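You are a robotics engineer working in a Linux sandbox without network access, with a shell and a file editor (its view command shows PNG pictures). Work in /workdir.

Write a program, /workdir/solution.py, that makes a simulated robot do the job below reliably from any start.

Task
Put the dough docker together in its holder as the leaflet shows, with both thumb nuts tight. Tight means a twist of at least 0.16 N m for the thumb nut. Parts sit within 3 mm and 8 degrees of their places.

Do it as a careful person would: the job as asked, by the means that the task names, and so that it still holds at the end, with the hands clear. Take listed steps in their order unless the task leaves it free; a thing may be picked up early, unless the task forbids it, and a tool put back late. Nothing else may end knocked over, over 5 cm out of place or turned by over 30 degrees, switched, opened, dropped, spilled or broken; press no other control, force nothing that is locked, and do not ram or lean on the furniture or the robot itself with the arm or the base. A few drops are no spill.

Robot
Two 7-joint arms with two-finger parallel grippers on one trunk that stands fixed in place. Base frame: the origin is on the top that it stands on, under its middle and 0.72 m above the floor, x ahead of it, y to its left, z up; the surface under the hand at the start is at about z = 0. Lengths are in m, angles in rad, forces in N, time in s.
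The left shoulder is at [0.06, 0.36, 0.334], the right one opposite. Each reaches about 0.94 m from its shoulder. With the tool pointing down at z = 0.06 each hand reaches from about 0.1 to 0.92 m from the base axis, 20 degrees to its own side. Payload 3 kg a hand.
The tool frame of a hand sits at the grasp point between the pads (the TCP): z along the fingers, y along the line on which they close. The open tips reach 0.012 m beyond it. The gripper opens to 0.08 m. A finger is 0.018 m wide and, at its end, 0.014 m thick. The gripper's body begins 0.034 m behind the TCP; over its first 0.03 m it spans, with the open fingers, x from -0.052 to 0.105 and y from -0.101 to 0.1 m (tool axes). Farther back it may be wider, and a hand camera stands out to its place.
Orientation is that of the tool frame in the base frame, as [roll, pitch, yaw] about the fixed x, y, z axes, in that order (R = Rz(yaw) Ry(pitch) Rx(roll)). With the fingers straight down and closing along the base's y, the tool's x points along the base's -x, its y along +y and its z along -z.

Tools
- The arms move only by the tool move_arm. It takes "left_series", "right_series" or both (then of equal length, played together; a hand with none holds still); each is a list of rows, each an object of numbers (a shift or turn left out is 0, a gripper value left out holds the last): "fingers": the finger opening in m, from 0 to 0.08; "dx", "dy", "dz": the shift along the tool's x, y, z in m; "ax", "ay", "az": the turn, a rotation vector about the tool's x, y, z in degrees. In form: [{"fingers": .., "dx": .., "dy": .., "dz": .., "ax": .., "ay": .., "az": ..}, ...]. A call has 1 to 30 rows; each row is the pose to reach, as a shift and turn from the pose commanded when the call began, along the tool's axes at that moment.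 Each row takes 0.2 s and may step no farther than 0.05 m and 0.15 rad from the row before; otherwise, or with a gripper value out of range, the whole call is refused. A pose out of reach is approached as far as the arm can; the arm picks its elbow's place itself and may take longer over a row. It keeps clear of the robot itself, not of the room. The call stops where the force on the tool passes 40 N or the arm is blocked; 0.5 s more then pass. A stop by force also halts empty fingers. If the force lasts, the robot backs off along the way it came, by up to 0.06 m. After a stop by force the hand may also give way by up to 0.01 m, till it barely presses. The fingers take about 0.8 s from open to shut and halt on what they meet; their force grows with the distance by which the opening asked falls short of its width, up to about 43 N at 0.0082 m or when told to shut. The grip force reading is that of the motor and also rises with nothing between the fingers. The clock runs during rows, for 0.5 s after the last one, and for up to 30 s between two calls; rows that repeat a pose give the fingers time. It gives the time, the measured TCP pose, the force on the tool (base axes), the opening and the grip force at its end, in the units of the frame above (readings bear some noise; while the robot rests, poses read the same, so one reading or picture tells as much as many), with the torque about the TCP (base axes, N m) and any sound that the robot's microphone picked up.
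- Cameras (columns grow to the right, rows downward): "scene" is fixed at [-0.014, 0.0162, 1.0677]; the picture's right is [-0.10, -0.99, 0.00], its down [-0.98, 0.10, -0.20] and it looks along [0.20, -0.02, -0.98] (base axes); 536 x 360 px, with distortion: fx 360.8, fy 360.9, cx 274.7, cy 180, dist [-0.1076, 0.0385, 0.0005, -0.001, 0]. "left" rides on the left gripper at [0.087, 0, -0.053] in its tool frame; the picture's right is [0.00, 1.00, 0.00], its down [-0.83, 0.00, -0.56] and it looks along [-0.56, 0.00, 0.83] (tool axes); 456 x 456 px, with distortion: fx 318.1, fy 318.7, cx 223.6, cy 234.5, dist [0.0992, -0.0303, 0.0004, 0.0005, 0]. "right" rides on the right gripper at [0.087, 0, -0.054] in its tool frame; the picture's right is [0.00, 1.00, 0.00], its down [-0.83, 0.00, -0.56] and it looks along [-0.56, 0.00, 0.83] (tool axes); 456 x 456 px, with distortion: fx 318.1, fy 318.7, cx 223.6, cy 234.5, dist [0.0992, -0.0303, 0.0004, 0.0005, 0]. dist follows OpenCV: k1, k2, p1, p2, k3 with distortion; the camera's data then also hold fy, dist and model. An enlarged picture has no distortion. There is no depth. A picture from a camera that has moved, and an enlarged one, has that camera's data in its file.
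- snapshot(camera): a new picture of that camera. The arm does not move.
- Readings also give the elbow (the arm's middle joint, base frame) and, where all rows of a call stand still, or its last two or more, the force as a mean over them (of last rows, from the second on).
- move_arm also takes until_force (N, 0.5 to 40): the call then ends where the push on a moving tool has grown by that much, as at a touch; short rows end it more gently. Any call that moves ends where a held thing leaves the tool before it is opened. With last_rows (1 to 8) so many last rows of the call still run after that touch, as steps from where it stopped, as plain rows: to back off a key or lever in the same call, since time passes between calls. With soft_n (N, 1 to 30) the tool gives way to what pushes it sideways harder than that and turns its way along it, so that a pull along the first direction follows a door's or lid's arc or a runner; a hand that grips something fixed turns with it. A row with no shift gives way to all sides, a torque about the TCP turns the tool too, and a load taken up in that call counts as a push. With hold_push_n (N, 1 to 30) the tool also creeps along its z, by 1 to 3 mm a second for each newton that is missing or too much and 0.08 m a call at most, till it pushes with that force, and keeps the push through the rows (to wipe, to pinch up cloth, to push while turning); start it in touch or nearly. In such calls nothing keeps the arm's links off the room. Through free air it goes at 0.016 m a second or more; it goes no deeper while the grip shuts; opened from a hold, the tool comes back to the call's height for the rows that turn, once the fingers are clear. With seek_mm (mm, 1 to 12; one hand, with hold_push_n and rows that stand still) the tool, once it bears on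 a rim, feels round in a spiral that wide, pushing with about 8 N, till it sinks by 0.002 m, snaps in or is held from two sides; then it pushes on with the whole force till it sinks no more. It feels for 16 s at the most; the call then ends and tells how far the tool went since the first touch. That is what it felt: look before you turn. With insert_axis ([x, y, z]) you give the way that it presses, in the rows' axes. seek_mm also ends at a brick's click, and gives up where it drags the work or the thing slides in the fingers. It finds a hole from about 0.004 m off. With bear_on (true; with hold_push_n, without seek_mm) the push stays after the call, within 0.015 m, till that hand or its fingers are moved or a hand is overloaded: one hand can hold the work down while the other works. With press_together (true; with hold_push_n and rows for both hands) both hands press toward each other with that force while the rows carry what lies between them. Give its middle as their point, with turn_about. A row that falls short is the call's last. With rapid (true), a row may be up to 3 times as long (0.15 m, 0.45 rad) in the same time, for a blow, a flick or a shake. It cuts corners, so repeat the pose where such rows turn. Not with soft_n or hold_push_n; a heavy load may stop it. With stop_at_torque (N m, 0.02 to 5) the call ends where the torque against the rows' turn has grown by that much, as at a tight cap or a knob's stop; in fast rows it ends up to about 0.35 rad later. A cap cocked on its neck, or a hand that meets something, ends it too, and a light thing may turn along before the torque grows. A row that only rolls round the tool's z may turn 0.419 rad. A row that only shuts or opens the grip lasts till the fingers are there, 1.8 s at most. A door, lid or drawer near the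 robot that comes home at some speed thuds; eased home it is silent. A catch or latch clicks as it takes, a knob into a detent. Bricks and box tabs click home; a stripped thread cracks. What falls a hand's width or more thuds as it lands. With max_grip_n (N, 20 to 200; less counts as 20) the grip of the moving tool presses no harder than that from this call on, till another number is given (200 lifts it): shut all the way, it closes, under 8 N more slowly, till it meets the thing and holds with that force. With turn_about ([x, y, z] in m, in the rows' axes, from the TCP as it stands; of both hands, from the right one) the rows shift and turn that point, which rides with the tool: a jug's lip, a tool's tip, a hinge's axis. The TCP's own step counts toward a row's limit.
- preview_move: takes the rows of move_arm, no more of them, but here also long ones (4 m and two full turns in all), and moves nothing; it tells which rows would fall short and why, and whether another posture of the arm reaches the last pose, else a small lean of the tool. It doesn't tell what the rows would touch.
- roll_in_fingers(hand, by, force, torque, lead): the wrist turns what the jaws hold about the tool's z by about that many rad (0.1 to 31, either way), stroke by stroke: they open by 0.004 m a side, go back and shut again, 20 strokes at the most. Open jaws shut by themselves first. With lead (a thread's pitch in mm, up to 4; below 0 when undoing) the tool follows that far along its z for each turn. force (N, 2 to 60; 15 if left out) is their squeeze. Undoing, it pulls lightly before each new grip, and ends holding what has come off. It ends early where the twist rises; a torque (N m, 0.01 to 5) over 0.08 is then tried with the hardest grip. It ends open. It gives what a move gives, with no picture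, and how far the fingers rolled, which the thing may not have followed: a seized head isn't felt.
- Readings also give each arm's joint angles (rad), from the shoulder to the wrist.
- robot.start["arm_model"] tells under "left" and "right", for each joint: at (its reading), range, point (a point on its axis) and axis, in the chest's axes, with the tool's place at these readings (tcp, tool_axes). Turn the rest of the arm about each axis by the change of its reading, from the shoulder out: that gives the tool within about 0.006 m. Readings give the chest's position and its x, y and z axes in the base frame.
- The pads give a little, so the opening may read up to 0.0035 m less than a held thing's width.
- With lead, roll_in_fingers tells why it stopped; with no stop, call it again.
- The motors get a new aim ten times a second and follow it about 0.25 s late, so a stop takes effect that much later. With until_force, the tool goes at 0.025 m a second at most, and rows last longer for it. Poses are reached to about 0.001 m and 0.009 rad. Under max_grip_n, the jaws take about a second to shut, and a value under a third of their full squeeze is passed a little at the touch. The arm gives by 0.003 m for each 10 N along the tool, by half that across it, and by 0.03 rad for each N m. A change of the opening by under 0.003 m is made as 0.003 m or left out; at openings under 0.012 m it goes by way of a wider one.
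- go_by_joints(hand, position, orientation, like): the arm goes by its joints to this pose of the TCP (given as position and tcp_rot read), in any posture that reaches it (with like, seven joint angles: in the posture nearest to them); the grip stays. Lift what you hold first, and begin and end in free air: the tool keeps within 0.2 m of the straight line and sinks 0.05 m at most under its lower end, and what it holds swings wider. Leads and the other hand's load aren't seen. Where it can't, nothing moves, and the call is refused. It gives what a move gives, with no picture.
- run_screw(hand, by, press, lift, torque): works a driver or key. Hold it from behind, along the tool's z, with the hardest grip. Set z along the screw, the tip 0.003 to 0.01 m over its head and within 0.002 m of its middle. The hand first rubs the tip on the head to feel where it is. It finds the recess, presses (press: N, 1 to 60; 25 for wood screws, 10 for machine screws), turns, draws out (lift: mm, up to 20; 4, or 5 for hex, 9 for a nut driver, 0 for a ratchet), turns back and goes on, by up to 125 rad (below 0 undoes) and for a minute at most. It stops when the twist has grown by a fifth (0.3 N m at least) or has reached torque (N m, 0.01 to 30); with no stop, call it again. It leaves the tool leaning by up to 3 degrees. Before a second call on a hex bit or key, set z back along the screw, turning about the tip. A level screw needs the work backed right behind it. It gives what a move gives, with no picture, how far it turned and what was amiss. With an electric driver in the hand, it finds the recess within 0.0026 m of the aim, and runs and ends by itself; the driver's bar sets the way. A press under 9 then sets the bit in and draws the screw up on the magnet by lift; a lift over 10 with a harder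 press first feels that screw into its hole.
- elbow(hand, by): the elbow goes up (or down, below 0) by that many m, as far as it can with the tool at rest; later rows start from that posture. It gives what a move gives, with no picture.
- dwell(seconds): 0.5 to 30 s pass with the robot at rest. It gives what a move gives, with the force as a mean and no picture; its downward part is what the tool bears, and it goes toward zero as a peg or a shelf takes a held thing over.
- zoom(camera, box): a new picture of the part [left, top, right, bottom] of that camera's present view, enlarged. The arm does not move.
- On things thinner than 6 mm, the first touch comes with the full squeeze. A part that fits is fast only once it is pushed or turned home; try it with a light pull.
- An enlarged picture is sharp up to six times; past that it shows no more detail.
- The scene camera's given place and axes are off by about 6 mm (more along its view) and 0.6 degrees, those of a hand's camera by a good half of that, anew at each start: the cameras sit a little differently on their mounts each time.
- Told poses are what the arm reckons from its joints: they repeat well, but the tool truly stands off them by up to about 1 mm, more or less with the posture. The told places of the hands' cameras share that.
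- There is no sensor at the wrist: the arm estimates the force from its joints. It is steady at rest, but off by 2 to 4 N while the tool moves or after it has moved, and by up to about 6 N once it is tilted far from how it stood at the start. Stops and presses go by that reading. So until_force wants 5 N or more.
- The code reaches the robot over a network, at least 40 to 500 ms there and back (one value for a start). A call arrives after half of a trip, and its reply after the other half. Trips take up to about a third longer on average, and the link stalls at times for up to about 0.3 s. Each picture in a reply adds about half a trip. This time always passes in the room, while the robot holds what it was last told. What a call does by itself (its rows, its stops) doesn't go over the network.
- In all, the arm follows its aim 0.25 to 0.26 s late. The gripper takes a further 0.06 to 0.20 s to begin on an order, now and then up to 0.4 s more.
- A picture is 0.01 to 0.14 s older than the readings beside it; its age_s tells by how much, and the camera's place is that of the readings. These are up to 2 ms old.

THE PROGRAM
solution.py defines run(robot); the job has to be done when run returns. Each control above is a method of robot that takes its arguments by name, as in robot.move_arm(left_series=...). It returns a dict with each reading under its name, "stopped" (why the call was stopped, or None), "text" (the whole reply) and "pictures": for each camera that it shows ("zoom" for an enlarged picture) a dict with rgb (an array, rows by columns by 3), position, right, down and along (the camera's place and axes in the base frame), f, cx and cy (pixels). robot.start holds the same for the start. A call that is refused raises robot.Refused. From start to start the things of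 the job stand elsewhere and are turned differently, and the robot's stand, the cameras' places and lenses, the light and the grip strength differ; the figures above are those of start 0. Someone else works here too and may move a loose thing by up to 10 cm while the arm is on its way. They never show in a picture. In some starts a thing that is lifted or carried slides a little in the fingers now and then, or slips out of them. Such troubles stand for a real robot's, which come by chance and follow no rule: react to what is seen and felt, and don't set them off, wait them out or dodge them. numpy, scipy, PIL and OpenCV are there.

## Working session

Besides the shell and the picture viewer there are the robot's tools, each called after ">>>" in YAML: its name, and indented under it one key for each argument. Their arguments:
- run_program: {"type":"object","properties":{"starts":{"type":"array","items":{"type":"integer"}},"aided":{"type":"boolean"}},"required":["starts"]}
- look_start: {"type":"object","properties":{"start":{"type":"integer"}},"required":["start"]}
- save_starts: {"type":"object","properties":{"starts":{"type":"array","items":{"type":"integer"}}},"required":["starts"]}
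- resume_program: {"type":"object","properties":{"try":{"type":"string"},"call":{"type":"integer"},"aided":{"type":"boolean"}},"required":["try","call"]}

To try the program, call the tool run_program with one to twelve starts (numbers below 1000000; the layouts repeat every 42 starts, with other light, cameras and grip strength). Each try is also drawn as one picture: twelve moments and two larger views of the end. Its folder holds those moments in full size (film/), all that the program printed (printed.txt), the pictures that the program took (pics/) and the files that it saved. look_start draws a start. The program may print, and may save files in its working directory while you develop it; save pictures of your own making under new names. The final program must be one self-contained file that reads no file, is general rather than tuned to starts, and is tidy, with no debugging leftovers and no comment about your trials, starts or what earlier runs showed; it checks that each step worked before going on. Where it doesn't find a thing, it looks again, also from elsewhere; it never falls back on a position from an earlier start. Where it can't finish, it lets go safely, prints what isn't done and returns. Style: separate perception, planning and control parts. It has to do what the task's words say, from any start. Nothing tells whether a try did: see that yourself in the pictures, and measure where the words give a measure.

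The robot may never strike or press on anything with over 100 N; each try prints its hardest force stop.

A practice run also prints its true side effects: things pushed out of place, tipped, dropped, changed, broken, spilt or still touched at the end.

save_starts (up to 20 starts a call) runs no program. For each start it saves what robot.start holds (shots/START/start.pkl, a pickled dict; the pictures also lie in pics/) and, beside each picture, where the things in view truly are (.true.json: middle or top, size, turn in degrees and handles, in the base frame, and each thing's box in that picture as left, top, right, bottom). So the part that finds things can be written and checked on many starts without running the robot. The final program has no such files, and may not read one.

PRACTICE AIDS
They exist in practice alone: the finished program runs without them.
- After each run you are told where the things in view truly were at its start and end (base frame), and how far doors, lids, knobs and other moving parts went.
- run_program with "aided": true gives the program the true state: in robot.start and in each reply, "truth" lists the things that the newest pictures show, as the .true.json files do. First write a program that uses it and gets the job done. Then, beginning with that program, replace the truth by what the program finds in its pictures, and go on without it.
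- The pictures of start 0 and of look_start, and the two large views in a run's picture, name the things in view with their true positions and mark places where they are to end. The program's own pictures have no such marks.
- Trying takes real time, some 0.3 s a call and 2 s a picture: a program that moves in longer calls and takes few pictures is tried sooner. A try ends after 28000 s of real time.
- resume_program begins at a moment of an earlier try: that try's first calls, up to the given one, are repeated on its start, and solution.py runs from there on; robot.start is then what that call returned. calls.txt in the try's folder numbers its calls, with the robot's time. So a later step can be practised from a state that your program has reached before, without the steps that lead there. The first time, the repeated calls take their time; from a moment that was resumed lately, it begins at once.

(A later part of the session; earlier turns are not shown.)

View /workdir/view/m.png

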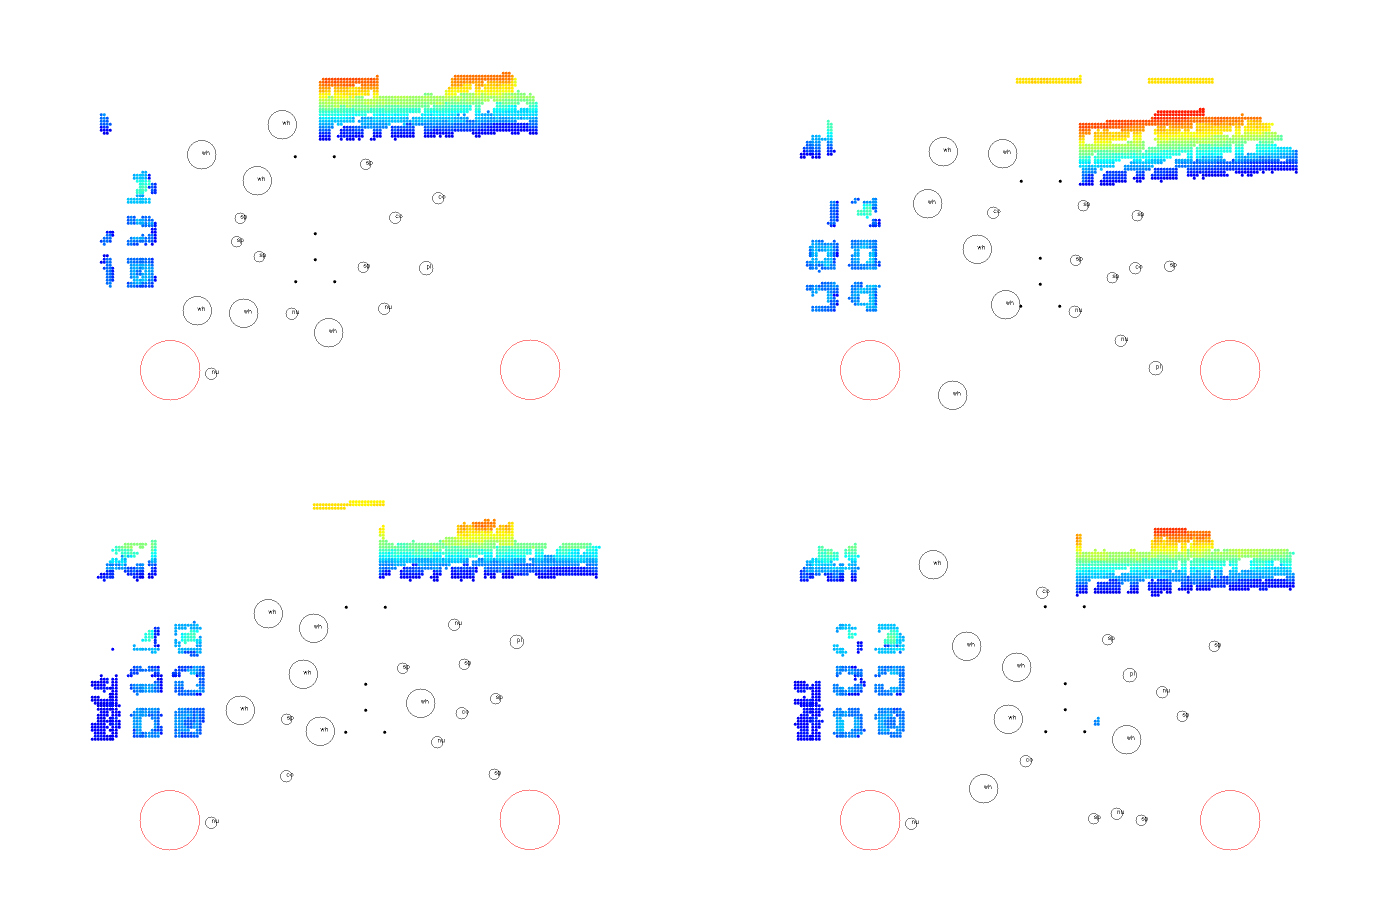

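```bash
cd /workdir && wc -l src/*.py && cat src/a_common.py src/b_models.py
```

```text
   88 src/a_common.py
  185 src/b_models.py
  196 src/c_vision.py
  208 src/d_survey.py
  350 src/e_plan.py
  164 src/f_control.py
  561 src/g_job.py
 1752 total
"""Puts the dough docker together in its holder and tightens its two thumb nuts.

The file has four parts: perception (what the hand cameras show), planning (which hand goes
where, clear of what), control (the calls to the robot) and the job itself.
Lengths are in metres and angles in radians unless a name or a comment says otherwise.
"""
from dataclasses import dataclass
from functools import cached_property

import cv2
import numpy as np
from scipy.optimize import least_squares
from scipy.spatial import cKDTree
from scipy.spatial.transform import Rotation

MM = 1e-3
DEG = np.pi / 180
UP = np.array([0.0, 0.0, 1.0])
SIDES = ("left", "right")


def turn(vector):
    """The rotation matrix of a rotation vector."""
    return cv2.Rodrigues(np.asarray(vector, float))[0]


def turn_vector(matrix):
    return Rotation.from_matrix(matrix).as_rotvec()


def wrap(angle, period=2 * np.pi):
    return (angle + period / 2) % period - period / 2


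class Pose:
    """A rigid placement: `pose @ pose` chains two, `pose @ points` places points."""

    def __init__(self, t=(0.0, 0.0, 0.0), R=None):
        self.t = np.array(t, float)
        self.R = np.eye(3) if R is None else np.array(R, float)

    def __matmul__(self, other):
        if isinstance(other, Pose):
            return Pose(self @ other.t, self.R @ other.R)
        return np.asarray(other, float) @ self.R.T + self.t

    def inverse(self):
        return Pose(-self.R.T @ self.t, self.R.T)

    def shifted(self, shift):
        return Pose(self.t + shift, self.R)

    def at_height(self, z):
        return Pose([self.t[0], self.t[1], z], self.R)

    def turned(self, vector, about=None):
        """Turned by a rotation vector of the outer frame, about a point (or its own origin)."""
        about = self.t if about is None else about
        rotation = turn(vector)
        return Pose(about + rotation @ (self.t - about), rotation @ self.R)

    @property
    def yaw(self):
        return float(np.arctan2(self.R[1, 0], self.R[0, 0]))

    @property
    def lean(self):
        """The angle between its z axis and the vertical."""
        return float(np.arccos(np.clip(self.R[2, 2], -1, 1)))


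def upright(position, yaw=0.0):
    return Pose(position, turn(yaw * UP))


def pointing_down(yaw, tilt=0.0):
    """Tool axes with the camera behind the fingers as seen along `yaw`; `tilt` raises the camera."""
    return turn(yaw * UP) @ np.diag([-1.0, 1.0, -1.0]) @ turn([0.0, tilt, 0.0])


def heading(tool):
    """The yaw of a tool pose, as `pointing_down` counts it."""
    return float(np.arctan2(-tool.R[0, 1], tool.R[1, 1]))


def tilt_of(tool):
    """The tilt of a tool pose, as `pointing_down` counts it."""
    return float(np.arctan2(tool.R[2, 0], -tool.R[2, 2]))


# ======================================================================================
# Perception: the shapes of the things
# ======================================================================================

def circle(radius, z, x=0.0, start=0.0, stop=2 * np.pi):
    """Points and tangents along a level circle or arc (mm)."""
    count = int((32 if radius < 4.2 else 48 if radius < 7.5 else 80) * (stop - start) / (2 * np.pi) + 0.5)
    a = start + (np.arange(count) + 0.5) * (stop - start) / count
    points = np.c_[x + radius * np.cos(a), radius * np.sin(a), np.full(count, z)]
    return points, np.c_[-np.sin(a), np.cos(a), np.zeros(count)]


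def segment(start, stop, step=0.8):
    """Points and tangents along a straight edge (mm)."""
    start, stop = np.array(start, float), np.array(stop, float)
    length = np.linalg.norm(stop - start)
    count = max(2, int(length / step))
    points = start + np.outer((np.arange(count) + 0.5) / count, stop - start)
    return points, np.tile((stop - start) / length, (count, 1))


def flanks(start, stop, radii, eye, step=0.8):
    """The two outline edges of a cylinder or slim cone as seen from `eye` (mm)."""
    start, stop = np.array(start, float), np.array(stop, float)
    side = np.cross(stop - start, eye - start)
    side /= np.linalg.norm(side) + 1e-9
    return [segment(start + s * radii[0] * side, stop + s * radii[1] * side, step) for s in (-1, 1)]


class Shape:
    """A solid that tells which of its edges an eye sees. Its own figures are in mm.

    It looks the same after a turn by `period` about its z axis, or after any turn if that is 0.
    """
    yaws, period = (0.0,), 0.0
    usual_score = 0.9

    def curves(self, eye):
        raise NotImplementedError

    def contains(self, points):
        raise NotImplementedError

    def edges(self, eye):
        """Points (m) and tangents of the edges in sight of `eye` (m), in the shape's frame."""
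        eye = np.asarray(eye) / MM
        points, tangents = (np.vstack(part) for part in zip(*self.curves(eye)))
        towards = eye - points
        towards /= np.linalg.norm(towards, axis=1, keepdims=True)
        probes = points[:, None] + np.geomspace(0.6, 50, 22)[:, None] * towards[:, None]
        seen = ~self.contains(probes).any(axis=1)
        return points[seen] * MM, tangents[seen]


def in_tube(points, inner, outer, low, high, x=0.0, slack=0.15):
    radius, z = np.hypot(points[..., 0] - x, points[..., 1]), points[..., 2]
    return (radius > inner + slack) & (radius < outer - slack) & (z > low + slack) & (z < high - slack)


class Ring(Shape):
    """A chamfered ring. As with every part, the origin is the middle of its upper face."""

    def __init__(self, radius, height, bore=5.5, mouth=1.0, bevel=0.5):
        self.radius, self.height, self.bore, self.mouth, self.bevel = radius, height, bore, mouth, bevel

    def curves(self, eye):
        r, h, b = self.radius, self.height, self.bevel
        return [circle(self.bore + self.mouth, 0), circle(self.bore, -self.mouth),
                circle(self.bore, self.mouth - h), circle(r - b, 0), circle(r, -b), circle(r, b - h),
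                *flanks((0, 0, -b), (0, 0, b - h), (r, r), eye)]

    def contains(self, points):
        depth = -points[..., 2]
        inner = self.bore + np.maximum(0, self.mouth - depth)
        outer = self.radius - np.maximum(0, self.bevel - depth)
        return in_tube(points, inner, outer, -self.height, 0)


class Wheel(Ring):
    """A hub with twelve pins, the first along x."""
    PITCH = np.pi / 6
    REACH = 29.0
    PIN_RADII = (3.5, 1.7)
    yaws, period = np.arange(0, 30, 6) * DEG, PITCH
    usual_score = 0.76

    def curves(self, eye):
        r = self.radius
        found = [circle(self.bore, -self.mouth), circle(self.bore, -self.mouth),
                 circle(self.bore, self.mouth - self.height), circle(r - self.bevel, 0), circle(r, -self.bevel)]
        middle = np.array([0, 0, -self.height / 2])
        for a in np.arange(12) * self.PITCH:
            out = np.array([np.cos(a), np.sin(a), 0])
            found += flanks(middle + (r + 1) * out, middle + (self.REACH - 1) * out, self.PIN_RADII, eye, 1.3)
        return found

    def contains(self, points):
        radius = np.hypot(points[..., 0], points[..., 1])
        off = wrap(np.arctan2(points[..., 1], points[..., 0]), self.PITCH)
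        along = radius * np.cos(off)
        beside = np.hypot(radius * np.sin(off), points[..., 2] + self.height / 2)
        girth = np.interp(along, (self.radius + 1, self.REACH - 1), self.PIN_RADII) - 0.5
        return super().contains(points) | ((along > self.radius) & (along < self.REACH) & (beside < girth))


class Nut(Shape):
    """A knurled head on a short neck."""
    radius, height, bore, face, head = 12.9, 16.0, 3.3, 12.0, 12.0

    def curves(self, eye):
        return [circle(self.bore, 0), circle(self.bore, 0), circle(self.face, 0), circle(self.face, -self.head),
                *flanks((0, 0, -1), (0, 0, 1 - self.head), (self.radius, self.radius), eye)]

    def contains(self, points):
        return in_tube(points, self.bore, self.face, -self.head, 0)


STUD_SPAN = 52.0


class Plate(Shape):
    """The side plate, its two holes along x."""
    radius, height, bore, half = 14.0, 9.0, 3.55, STUD_SPAN / 2
    yaws, period = np.arange(0, 180, 7.5) * DEG, np.pi

    def curves(self, eye):
        r, found = self.radius, []
        for s in (-1, 1):
            found += [circle(self.bore, 0, s * self.half)] * 2
            for z in (0, -self.height):
                found += [circle(r, z, s * self.half, -s * np.pi / 2, -s * np.pi / 2 + np.pi),
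                          segment((-self.half, s * r, z), (self.half, s * r, z), 1.5)]
        return found

    def contains(self, points):
        x, y, z = np.abs(points[..., 0]), points[..., 1], points[..., 2]
        body = np.hypot(np.maximum(0, x - self.half), y) < self.radius - 0.15
        return body & (np.hypot(x - self.half, y) > self.bore + 0.15) & (z < -0.15) & (z > 0.15 - self.height)


class Stud(Shape):
    """The upper end of the axle or of the bridge post; the origin is the tip of its thread."""
    LENGTH = 19.0

    def __init__(self, radius, bevel, bare):
        self.radius, self.bevel, self.bare = radius, bevel, bare

    def curves(self, eye):
        r, top, b = self.radius, -self.LENGTH, self.bevel
        found = [circle(2, 0), circle(2, 0), *flanks((0, 0, 0), (0, 0, -2), (2, 3), eye, 0.5),
                 *flanks((0, 0, -2), (0, 0, max(top, -self.bare)), (3, 3), eye, 0.6)]
        if self.bare > self.LENGTH:
            found += [circle(3, top + 0.3), circle(r - b, top), circle(r, top - b)]
        if self.bare > self.LENGTH + 3:
            found += flanks((0, 0, top - b), (0, 0, -self.bare), (r, r), eye)
        return found

    def contains(self, points):
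        z = points[..., 2]
        shaft = self.radius - np.maximum(0, z + self.LENGTH + self.bevel)
        outer = np.where(z > -self.LENGTH, np.minimum(2.9, 2 - z / 2), shaft)
        return in_tube(points, -1, outer, -150, 0)


class Frame(Shape):
    """The tops of the axle and the bridge post; the origin is the axle's tip, x points to the handle.

    `bare` tells how far below their tips the two stand free.
    """

    def __init__(self, bare=(45.0, 40.0)):
        both = ((Stud(5.0, 0.6, bare[0]), np.zeros(3)), (Stud(9.0, 0.0, bare[1]), np.array([STUD_SPAN, 0, 0])))
        self.studs = [(stud, at) for stud, at in both if stud.bare > 0]

    def curves(self, eye):
        return [(points + at, tangents) for stud, at in self.studs for points, tangents in stud.curves(eye - at)]

    def contains(self, points):
        return np.any([stud.contains(points - at) for stud, at in self.studs], axis=0)


SHAPES = {"collar": Ring(12.5, 9.0), "spacer": Ring(11.0, 10.0), "wheel": Wheel(19.0, 9.0),
          "plate": Plate(), "nut": Nut()}
```

```bash
cd /workdir && cat src/c_vision.py src/d_survey.py
```

```text
# ======================================================================================
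# Perception: pictures, and fitting a shape to one
# ======================================================================================

class View:
    """An undistorted picture of a hand camera; `mount` corrects the camera's told pose."""

    def __init__(self, picture, mount):
        self.image = np.sqrt(np.asarray(picture["rgb"], np.float32) / 255 + 0.01)
        self.f = float(picture["f"])
        self.centre = np.array([picture["cx"], picture["cy"]], float)
        u, _, v = np.linalg.svd(np.c_[picture["right"], picture["down"], picture["along"]])
        self.told = Pose(picture["position"], u @ v)
        self.camera = self.told @ mount
        self.size = np.array(self.image.shape[1::-1])
        self._slopes = {}

    def project(self, points, camera=None):
        local = (camera or self.camera).inverse() @ points
        return self.centre + self.f * local[..., :2] / np.maximum(local[..., 2:], 1e-3)

    def pixel_size(self, point):
        return (self.camera.inverse() @ point)[2] / self.f

    def inside(self, pixels, border=2):
        return np.all((pixels >= border) & (pixels <= self.size - 1 - border), axis=-1)

    def rays(self, pixels):
        flat = (np.asarray(pixels, float) - self.centre) / self.f
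        return np.concatenate([flat, np.ones_like(flat[..., :1])], axis=-1) @ self.camera.R.T

    def on_level(self, pixels, z):
        """Where the sight lines of pixels meet the level plane at height z."""
        rays = self.rays(pixels)
        return self.camera.t + rays * (z - self.camera.t[2]) / rays[..., 2:]

    def plane_map(self, z):
        """The homography from (x, y) on the level plane at height z to pixels."""
        lens = np.array([[self.f, 0, self.centre[0]], [0, self.f, self.centre[1]], [0, 0, 1]])
        world = self.camera.inverse()
        return lens @ np.c_[world.R[:, :2], world @ (z * UP)]

    @cached_property
    def tints(self):
        """Redness, blueness and brightness of each pixel as logarithms, against those of the grey top."""
        logs = 2 * np.log(cv2.GaussianBlur(self.image, (0, 0), 0.7))
        tints = np.dstack([logs[..., 0] - logs[..., 1], logs[..., 2] - logs[..., 1], logs.mean(axis=2)])
        some = tints[::4, ::4].reshape(-1, 3)
        chroma = np.hypot(some[:, 0], some[:, 1])
        return tints - np.median(some[chroma <= np.quantile(chroma, 0.7)], axis=0)

    def slopes(self, blur):
        if blur not in self._slopes:
            self._slopes[blur] = Slopes(self.image, blur)
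        return self._slopes[blur]


def sample(image, pixels):
    pixels = np.asarray(pixels, np.float32).reshape(len(pixels), -1, 2)
    return cv2.remap(image, pixels, None, cv2.INTER_LINEAR, borderMode=cv2.BORDER_CONSTANT)


class Slopes:
    """The colour gradients of a picture.

    `field` holds each pixel's edge direction as a doubled angle, near unit length on any clear
    edge and near zero in grain, so that it depends on neither light nor the sign of the contrast.
    """

    def __init__(self, image, blur, valid=None):
        smooth = cv2.GaussianBlur(image, (0, 0), blur)
        self.dx, self.dy = (cv2.Scharr(smooth, cv2.CV_32F, *order, scale=blur / 32) for order in ((1, 0), (0, 1)))
        xx, yy, xy = ((a * b).sum(axis=2) for a, b in ((self.dx, self.dx), (self.dy, self.dy), (self.dx, self.dy)))
        energy = xx + yy
        self.grain = 8 * float(np.quantile(energy if valid is None else energy[valid], 0.3)) + 2e-5
        self.field = np.dstack([xx - yy, 2 * xy]) / (energy + self.grain)[..., None]

    def agreement(self, pixels, normals):
        """How well the picture's edges run like a model's: 1 at best, about 0 by chance."""
        return (sample(self.field, pixels)[:, 0] * doubled(normals)).sum(axis=1)

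    def nearest_edges(self, pixels, normals, reach):
        """For each point, the offset of the likeliest edge along its normal, and a weight."""
        steps = np.arange(-np.ceil(reach) - 1, np.ceil(reach) + 2)
        probes = pixels[:, None] + steps[:, None] * normals[:, None]
        dx, dy = sample(self.dx, probes), sample(self.dy, probes)
        nx, ny = normals[:, 0, None, None], normals[:, 1, None, None]
        across, along = ((dx * nx + dy * ny) ** 2).sum(axis=2), ((dy * nx - dx * ny) ** 2).sum(axis=2)
        before, here, after = (np.sqrt(across[:, i:len(steps) - 2 + i]) for i in range(3))
        clear = (across / (across + 4 * along + self.grain))[:, 1:-1] * ((here >= before) & (here > after))
        best = np.argmax(clear * here ** 0.3 * np.exp(-0.5 * (steps[1:-1] / (0.6 * reach)) ** 2), axis=1)
        before, here, after, weight = (a[np.arange(len(best)), best] for a in (before, here, after, clear))
        fraction = 0.5 * (after - before) / np.maximum(2 * here - before - after, 1e-9)
        return steps[1:-1][best] + np.clip(fraction, -0.5, 0.5), weight


def doubled(normals):
    return np.c_[normals[:, 0] ** 2 - normals[:, 1] ** 2, 2 * normals[:, 0] * normals[:, 1]]


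def outline(view, shape, pose):
    """The shape's edge points in the picture: their places in space, pixels and unit normals."""
    points, tangents = shape.edges(pose.inverse() @ view.camera.t)
    points, tangents = pose @ points, tangents @ pose.R.T
    pixels = view.project(points)
    along = view.project(points + 1e-4 * tangents) - pixels
    normals = along[:, ::-1] * (-1, 1) / (np.linalg.norm(along, axis=1, keepdims=True) + 1e-12)
    return points, pixels, normals


def match_map(field, pixels, normals, anchor):
    """The mean agreement of an outline, for its anchor put on each pixel of an edge field."""
    offsets = pixels - anchor
    low = np.minimum(np.floor(offsets.min(axis=0)), 0).astype(int)
    size = np.maximum(np.floor(offsets.max(axis=0)), 0).astype(int) - low + 2
    corner = np.floor(offsets).astype(int)
    part = offsets - corner
    kernel = np.zeros((size[1], size[0], 2), np.float32)
    for step in ((0, 0), (0, 1), (1, 0), (1, 1)):
        share = np.prod(np.where(step, part, 1 - part), axis=1, keepdims=True)
        column, row = (corner + step - low).T
        np.add.at(kernel, (row, column), share * doubled(normals) / len(pixels))
    return sum(cv2.filter2D(np.ascontiguousarray(field[..., i]), -1, kernel[..., i], anchor=tuple((-low).tolist()),
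                            borderType=cv2.BORDER_CONSTANT) for i in range(2))


@dataclass
class Fit:
    pose: Pose
    score: float


def fit_score(view, shape, pose, blur=1.5):
    _, pixels, normals = outline(view, shape, pose)
    return float(view.slopes(blur).agreement(pixels, normals).mean())


def refine(view, shape, pose, prior, spread, reaches=(6, 4, 3, 2, 2), blur=1.5):
    """Draws a pose onto the picture's edges; `spread` (3 shifts, 3 turns) ties it to `prior`."""
    for reach in reaches:
        points, pixels, normals = outline(view, shape, pose)
        offsets, weights = view.slopes(blur).nearest_edges(pixels, normals, reach)
        weights = weights * view.inside(pixels, reach + 2) * 40 / len(points)
        moves = [np.broadcast_to(axis, points.shape) for axis in np.eye(3)]
        moves += [np.cross(axis, points - pose.t) for axis in np.eye(3)]
        jacobian = np.array([((view.project(points + 1e-5 * m) - pixels) * normals).sum(axis=1) for m in moves]).T / 1e-5
        drift = np.r_[pose.t - prior.t, turn_vector(pose.R @ prior.R.T)]
        stiffness = np.diag(np.asarray(spread, float) ** -2)
        step = np.zeros(6)
        for _ in range(4):
            trust = weights / (1 + ((offsets - jacobian @ step) / (0.35 * reach)) ** 2)
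            weighted = jacobian.T * trust
            step = np.linalg.solve(weighted @ jacobian + stiffness, weighted @ offsets - stiffness @ drift)
        pose = pose.turned(step[3:]).shifted(step[:3])
    return Fit(pose, fit_score(view, shape, pose, blur))


def locate(view, shape, guesses, radius, spread, tries=3):
    """The best fit of a shape within `radius` (level, as seen) of any of the guessed poses."""
    pixel = view.pixel_size(guesses[0].t)
    shrink = int(np.clip(round(0.25 * MM / pixel), 1, 3))
    field = Slopes(cv2.resize(view.image, None, fx=1 / shrink, fy=1 / shrink, interpolation=cv2.INTER_AREA), 1.0).field
    grid = np.dstack(np.meshgrid(np.arange(field.shape[1]), np.arange(field.shape[0]))) * shrink + (shrink - 1) / 2
    starts = []
    for guess in guesses:
        _, pixels, normals = outline(view, shape, guess)
        anchor = view.project(guess.t)
        scores = match_map(field, pixels / shrink, normals, anchor / shrink)
        scores[np.linalg.norm(grid - anchor, axis=2) > radius / pixel + shrink] = -1
        peaks = (scores == cv2.dilate(scores, np.ones((3, 3), np.uint8))) & (scores > max(0.75 * scores.max(), -1))
        starts += [(score, guess, spot) for score, spot in zip(scores[peaks], grid[peaks])]
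    fits = [Fit(guesses[0], -1.0)]
    for _, guess, spot in sorted(starts, key=lambda start: -start[0])[:tries]:
        moved = Pose(view.on_level(spot, guess.t[2]), guess.R)
        fits.append(refine(view, shape, moved, moved, spread))
    return max(fits, key=lambda fit: fit.score)


def calibrate(views, frames):
    """The mount of a camera and the frame's pose, from single fits of the frame in several views."""
    marks = np.array([[x, 0, z] for x in (0, STUD_SPAN) for z in (0, -Stud.LENGTH)]) * MM
    seen = [view.project(frame @ marks) for view, frame in zip(views, frames)]

    def poses(x):
        return Pose(x[:3], turn(x[3:6])), frames[0].turned(x[9:]).shifted(x[6:9])

    def misses(x):
        mount, frame = poses(x)
        off = [(view.project(frame @ marks, view.told @ mount) - pixels).ravel() * view.pixel_size(frame.t) / (0.2 * MM)
               for view, pixels in zip(views, seen)]
        return np.concatenate(off + [x[:3] / (4 * MM), x[3:6] / (0.4 * DEG)])

    solved = least_squares(misses, np.zeros(12), loss="soft_l1", x_scale=1e-3)
    return *poses(solved.x), 0.2 * MM * float(np.median(np.abs(solved.fun[:-6])))


# ======================================================================================
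# Perception: what lies and stands on the top
# ======================================================================================

@dataclass(eq=False)
class Part:
    kind: str
    pose: Pose
    score: float
    snags: int = 0

    @property
    def shape(self):
        return SHAPES[self.kind]


def past_fingers(view):
    """The mask of the pixels that the open fingers leave free."""
    columns, rows = np.meshgrid(*((np.arange(n) - c) / view.f for n, c in zip(view.size, view.centre)))
    return (rows < 0.23) | ((np.abs(columns) < 0.28) & (rows < 0.5))


def looks_like(view, kind, pose):
    """Whether a part at this pose has the colour of its kind, and a dark hole."""
    shape = SHAPES[kind]
    hole = np.array([shape.half * MM if kind == "plate" else 0.0, 0.0, 0.0])
    face = view.project(pose @ (hole + circle(8.7, 0)[0] * MM))
    red, blue, bright = np.median(sample(view.tints, face)[:, 0], axis=0)
    rim, inside = (np.median(sample(view.image, pixels).max(axis=2))
                   for pixels in (face, view.project(pose @ (hole + circle(0.5 * shape.bore, 0)[0] * MM))))
    if kind == "spacer":
        return red > 0.4 and blue > -0.45
    if kind == "collar":
        return blue < -0.3 and 0.03 < red < -0.55 * blue
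    darkest = {"wheel": -0.1, "nut": -0.9, "plate": -3.0}[kind]
    return np.hypot(red, blue) < 0.2 and bright > darkest and inside < 0.93 * rim


class Plan:
    """A wide view redrawn as seen from straight above, true to scale on the level plane at height z."""
    STEP = 1.4 * MM

    def __init__(self, view, z):
        self.z = z
        height = view.camera.t[2] - z
        rays = view.rays([(u, v) for u in (0, view.size[0]) for v in (0, view.centre[1] + 0.5 * view.f)])
        corners = np.clip(rays[:, :2] / np.maximum(-rays[:, 2:], 1e-3), -1.1, 1.1) * height + view.camera.t[:2]
        self.corner = corners.min(axis=0)
        self.count = tuple((np.ptp(corners, axis=0) / self.STEP + 8).astype(int).tolist())
        cells = np.array([[self.STEP, 0, self.corner[0]], [0, self.STEP, self.corner[1]], [0, 0, 1]])
        self.to_pixels = view.plane_map(z) @ cells
        self.valid = cv2.erode(self.redraw(past_fingers(view).astype(np.float32)), np.ones((5, 5), np.uint8)) > 0.99
        blur = 0.4 * self.STEP * view.f / height
        image = cv2.GaussianBlur(view.image, (0, 0), blur) if blur > 0.6 else view.image
        self.field = Slopes(self.redraw(image), 0.8, self.valid).field * self.valid[..., None]

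    def redraw(self, image):
        return cv2.warpPerspective(image, self.to_pixels, self.count, flags=cv2.WARP_INVERSE_MAP | cv2.INTER_LINEAR)

    def matches(self, shape, least=0.3):
        """The poses at which the edges look like the shape's from above."""
        points, tangents = shape.edges(UP)
        maps = np.array([match_map(self.field, (turned @ points)[:, :2] / self.STEP,
                                   (turned @ np.cross(tangents, UP))[:, :2], np.zeros(2))
                         for turned in (upright(np.zeros(3), yaw) for yaw in shape.yaws)])
        best = maps.max(axis=0)
        peaks = np.argwhere((best > least) & self.valid & (best == cv2.dilate(best, np.ones((11, 11), np.uint8))))
        return [upright([*(self.corner + self.STEP * np.array([column, row])), self.z],
                        shape.yaws[maps[:, row, column].argmax()]) for row, column in peaks]


LYING = (5 * MM, 5 * MM, 0.4 * MM, 0.003, 0.003, 0.1)


def overlap(one, other):
    """Whether two sightings cannot be two parts that lie side by side."""
    return gap(other, one.pose.t[None])[0] < 0.5 * one.shape.radius * MM


def gap(part, points):
    """The level distances of points from a part's outline, below zero inside it."""
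    local = np.abs(part.pose.inverse() @ np.c_[points[:, :2], np.full(len(points), part.pose.t[2])]) / MM
    reach = Wheel.REACH if part.kind == "wheel" else part.shape.radius
    return (np.hypot(np.maximum(0, local[:, 0] - (Plate.half if part.kind == "plate" else 0)), local[:, 1]) - reach) * MM


def differs(part, pose):
    """Whether a pose is further from a part's than two sightings of it would be."""
    spin = wrap(pose.yaw - part.pose.yaw, part.shape.period) if part.shape.period else 0.0
    return bool(np.linalg.norm((pose.t - part.pose.t)[:2]) > 6 * MM or abs(spin) > 8 * DEG)


def best_apart(parts):
    """The best of the sightings that leave each other room."""
    kept = []
    for part in sorted(parts, key=lambda part: -part.score):
        if not any(overlap(part, other) or overlap(other, part) for other in kept):
            kept.append(part)
    return kept


def parts_in(view):
    """The parts that seem to lie flat on the top in one wide view."""
    plans, found = {}, []
    for kind, shape in SHAPES.items():
        z = shape.height * MM
        plans[z] = plans.get(z) or Plan(view, z)
        for pose in plans[z].matches(shape):
            if looks_like(view, kind, pose):
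                fit = refine(view, shape, pose, pose, LYING, reaches=(2, 1.5), blur=0.8)
                found.append(Part(kind, fit.pose, fit.score / shape.usual_score))
    return best_apart(part for part in found if part.score > 0.55)


def parts_in_all(views):
    """The parts that several wide views agree on; a score is the mean over a part's three best views."""
    sightings = [part for view in views for part in parts_in(view)]
    merged = []
    for part in best_apart(sightings):
        scores = sorted(other.score for other in sightings
                        if other.kind == part.kind and np.linalg.norm(other.pose.t - part.pose.t) < 5 * MM)
        merged.append(Part(part.kind, part.pose, sum(scores[-3:]) / 3))
    return [part for part in merged if part.score > 0.28]


class Grid:
    """Square cells over the part of the top that the arms reach."""
    LOW, HIGH = np.array([-0.16, -0.72]), np.array([0.92, 0.72])

    def __init__(self, step):
        self.step = step
        self.count = tuple(np.ceil((self.HIGH - self.LOW) / step).astype(int).tolist())
        self.to_top = np.array([[step, 0, self.LOW[0]], [0, step, self.LOW[1]], [0, 0, 1]])
        self.cells = self.LOW + step * np.dstack(np.meshgrid(*map(np.arange, self.count)))

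    def redraw(self, view, image, z):
        """An image of a view as it falls on the cells of the level plane at height z."""
        ahead = view.camera.inverse() @ np.dstack([self.cells, np.full(self.cells.shape[:2], z)])
        return (ahead[..., 2] > 0) * cv2.warpPerspective(image.astype(np.float32), view.plane_map(z) @ self.to_top,
                                                        self.count, flags=cv2.WARP_INVERSE_MAP | cv2.INTER_LINEAR)


HOLDER = ((-0.044, 0.206), 0.039)
SLOT = ((-0.014, 0.066), 0.014)
TIP_HEIGHT = 0.164


def within(points, box, margin=0.0):
    (back, front), half = box
    return (points[..., 0] > back - margin) & (points[..., 0] < front + margin) & (np.abs(points[..., 1]) < half + margin)


def find_holder(views):
    """A rough pose of the frame, from the holder's long patch of wood with the slot at one end."""
    grid = Grid(4 * MM)
    wood, seen = 0.0, 0.0
    for view in views:
        red, blue = view.tints[..., 0], view.tints[..., 1]
        free = past_fingers(view)
        wood += grid.redraw(view, free & (red > 0.18) & (blue < -0.18) & (red < -1.6 * blue), 0.018)
        seen += grid.redraw(view, free, 0.018)
    wood = ((wood / np.maximum(seen, 1)) ** 2).astype(np.float32)
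    around = grid.step * np.dstack(np.meshgrid(*[np.arange(-60, 61)] * 2, 0)).reshape(121, 121, 3)
    best = Fit(Pose(), -1.0)
    for yaw in np.arange(0, 360, 3) * DEG:
        local = around @ turn(yaw * UP)
        slot = within(local, SLOT)
        board = within(local, HOLDER) & ~slot
        rim = within(local, HOLDER, 0.016) & ~within(local, HOLDER)
        pattern = board / board.sum() - 0.7 * rim / rim.sum() - 0.3 * slot / slot.sum()
        _, score, _, (column, row) = cv2.minMaxLoc(cv2.filter2D(wood, -1, pattern, borderType=cv2.BORDER_CONSTANT))
        if score > best.score:
            best = Fit(upright([*grid.cells[row, column], TIP_HEIGHT], yaw), score)
    return best


def raised_points(views):
    """Points on whatever stands above the top, by sweeping level planes through views taken side by side."""
    def patch(image):
        return cv2.blur(image, (7, 7))

    first, others = views[0], views[1:]
    greys = [cv2.GaussianBlur(view.image.mean(axis=2), (0, 0), 0.8) for view in views]
    mean = patch(greys[0])
    spread = np.maximum(patch(greys[0] ** 2) - mean ** 2, 0)
    grain = 4 * np.quantile(spread, 0.2) + 2e-5
    eye = first.camera.t[2]
    levels = eye - 1 / np.linspace(1 / (eye + 0.03), 1 / (eye - 0.29), 100)
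    free = past_fingers(first).astype(np.float32)
    likeness = np.ones((len(levels), *mean.shape), np.float32)
    for alike, z in zip(likeness, levels):
        for view, grey in zip(others, greys[1:]):
            shift = view.plane_map(z) @ np.linalg.inv(first.plane_map(z))
            moved, there = (cv2.warpPerspective(image, shift, mean.shape[::-1], flags=cv2.WARP_INVERSE_MAP | cv2.INTER_LINEAR)
                            for image in (grey, free))
            moved_mean = patch(moved)
            shared = patch(moved * greys[0]) - moved_mean * mean
            np.minimum(alike, (patch(there) > 0.99) * 2 * shared / (spread + patch(moved ** 2) - moved_mean ** 2 + grain), out=alike)
    level, best = likeness.argmax(axis=0), likeness.max(axis=0)
    for index, alike in enumerate(likeness):
        alike[np.abs(level - index) <= 3] = 0
    sure = (best > 0.8) & (1 - likeness.max(axis=0) > 2 * (1 - best)) & (patch(free) > 0.99) & (level < len(levels) - 1)
    steady = np.where(sure, 16 * (level + 10), 0).astype(np.int16)
    cv2.filterSpeckles(steady, 0, 40, 16)
    rows, columns = np.nonzero((steady > 0) & (levels[level] > 0.028))
    return first.on_level(np.c_[columns, rows], levels[level[rows, columns]][:, None])
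```

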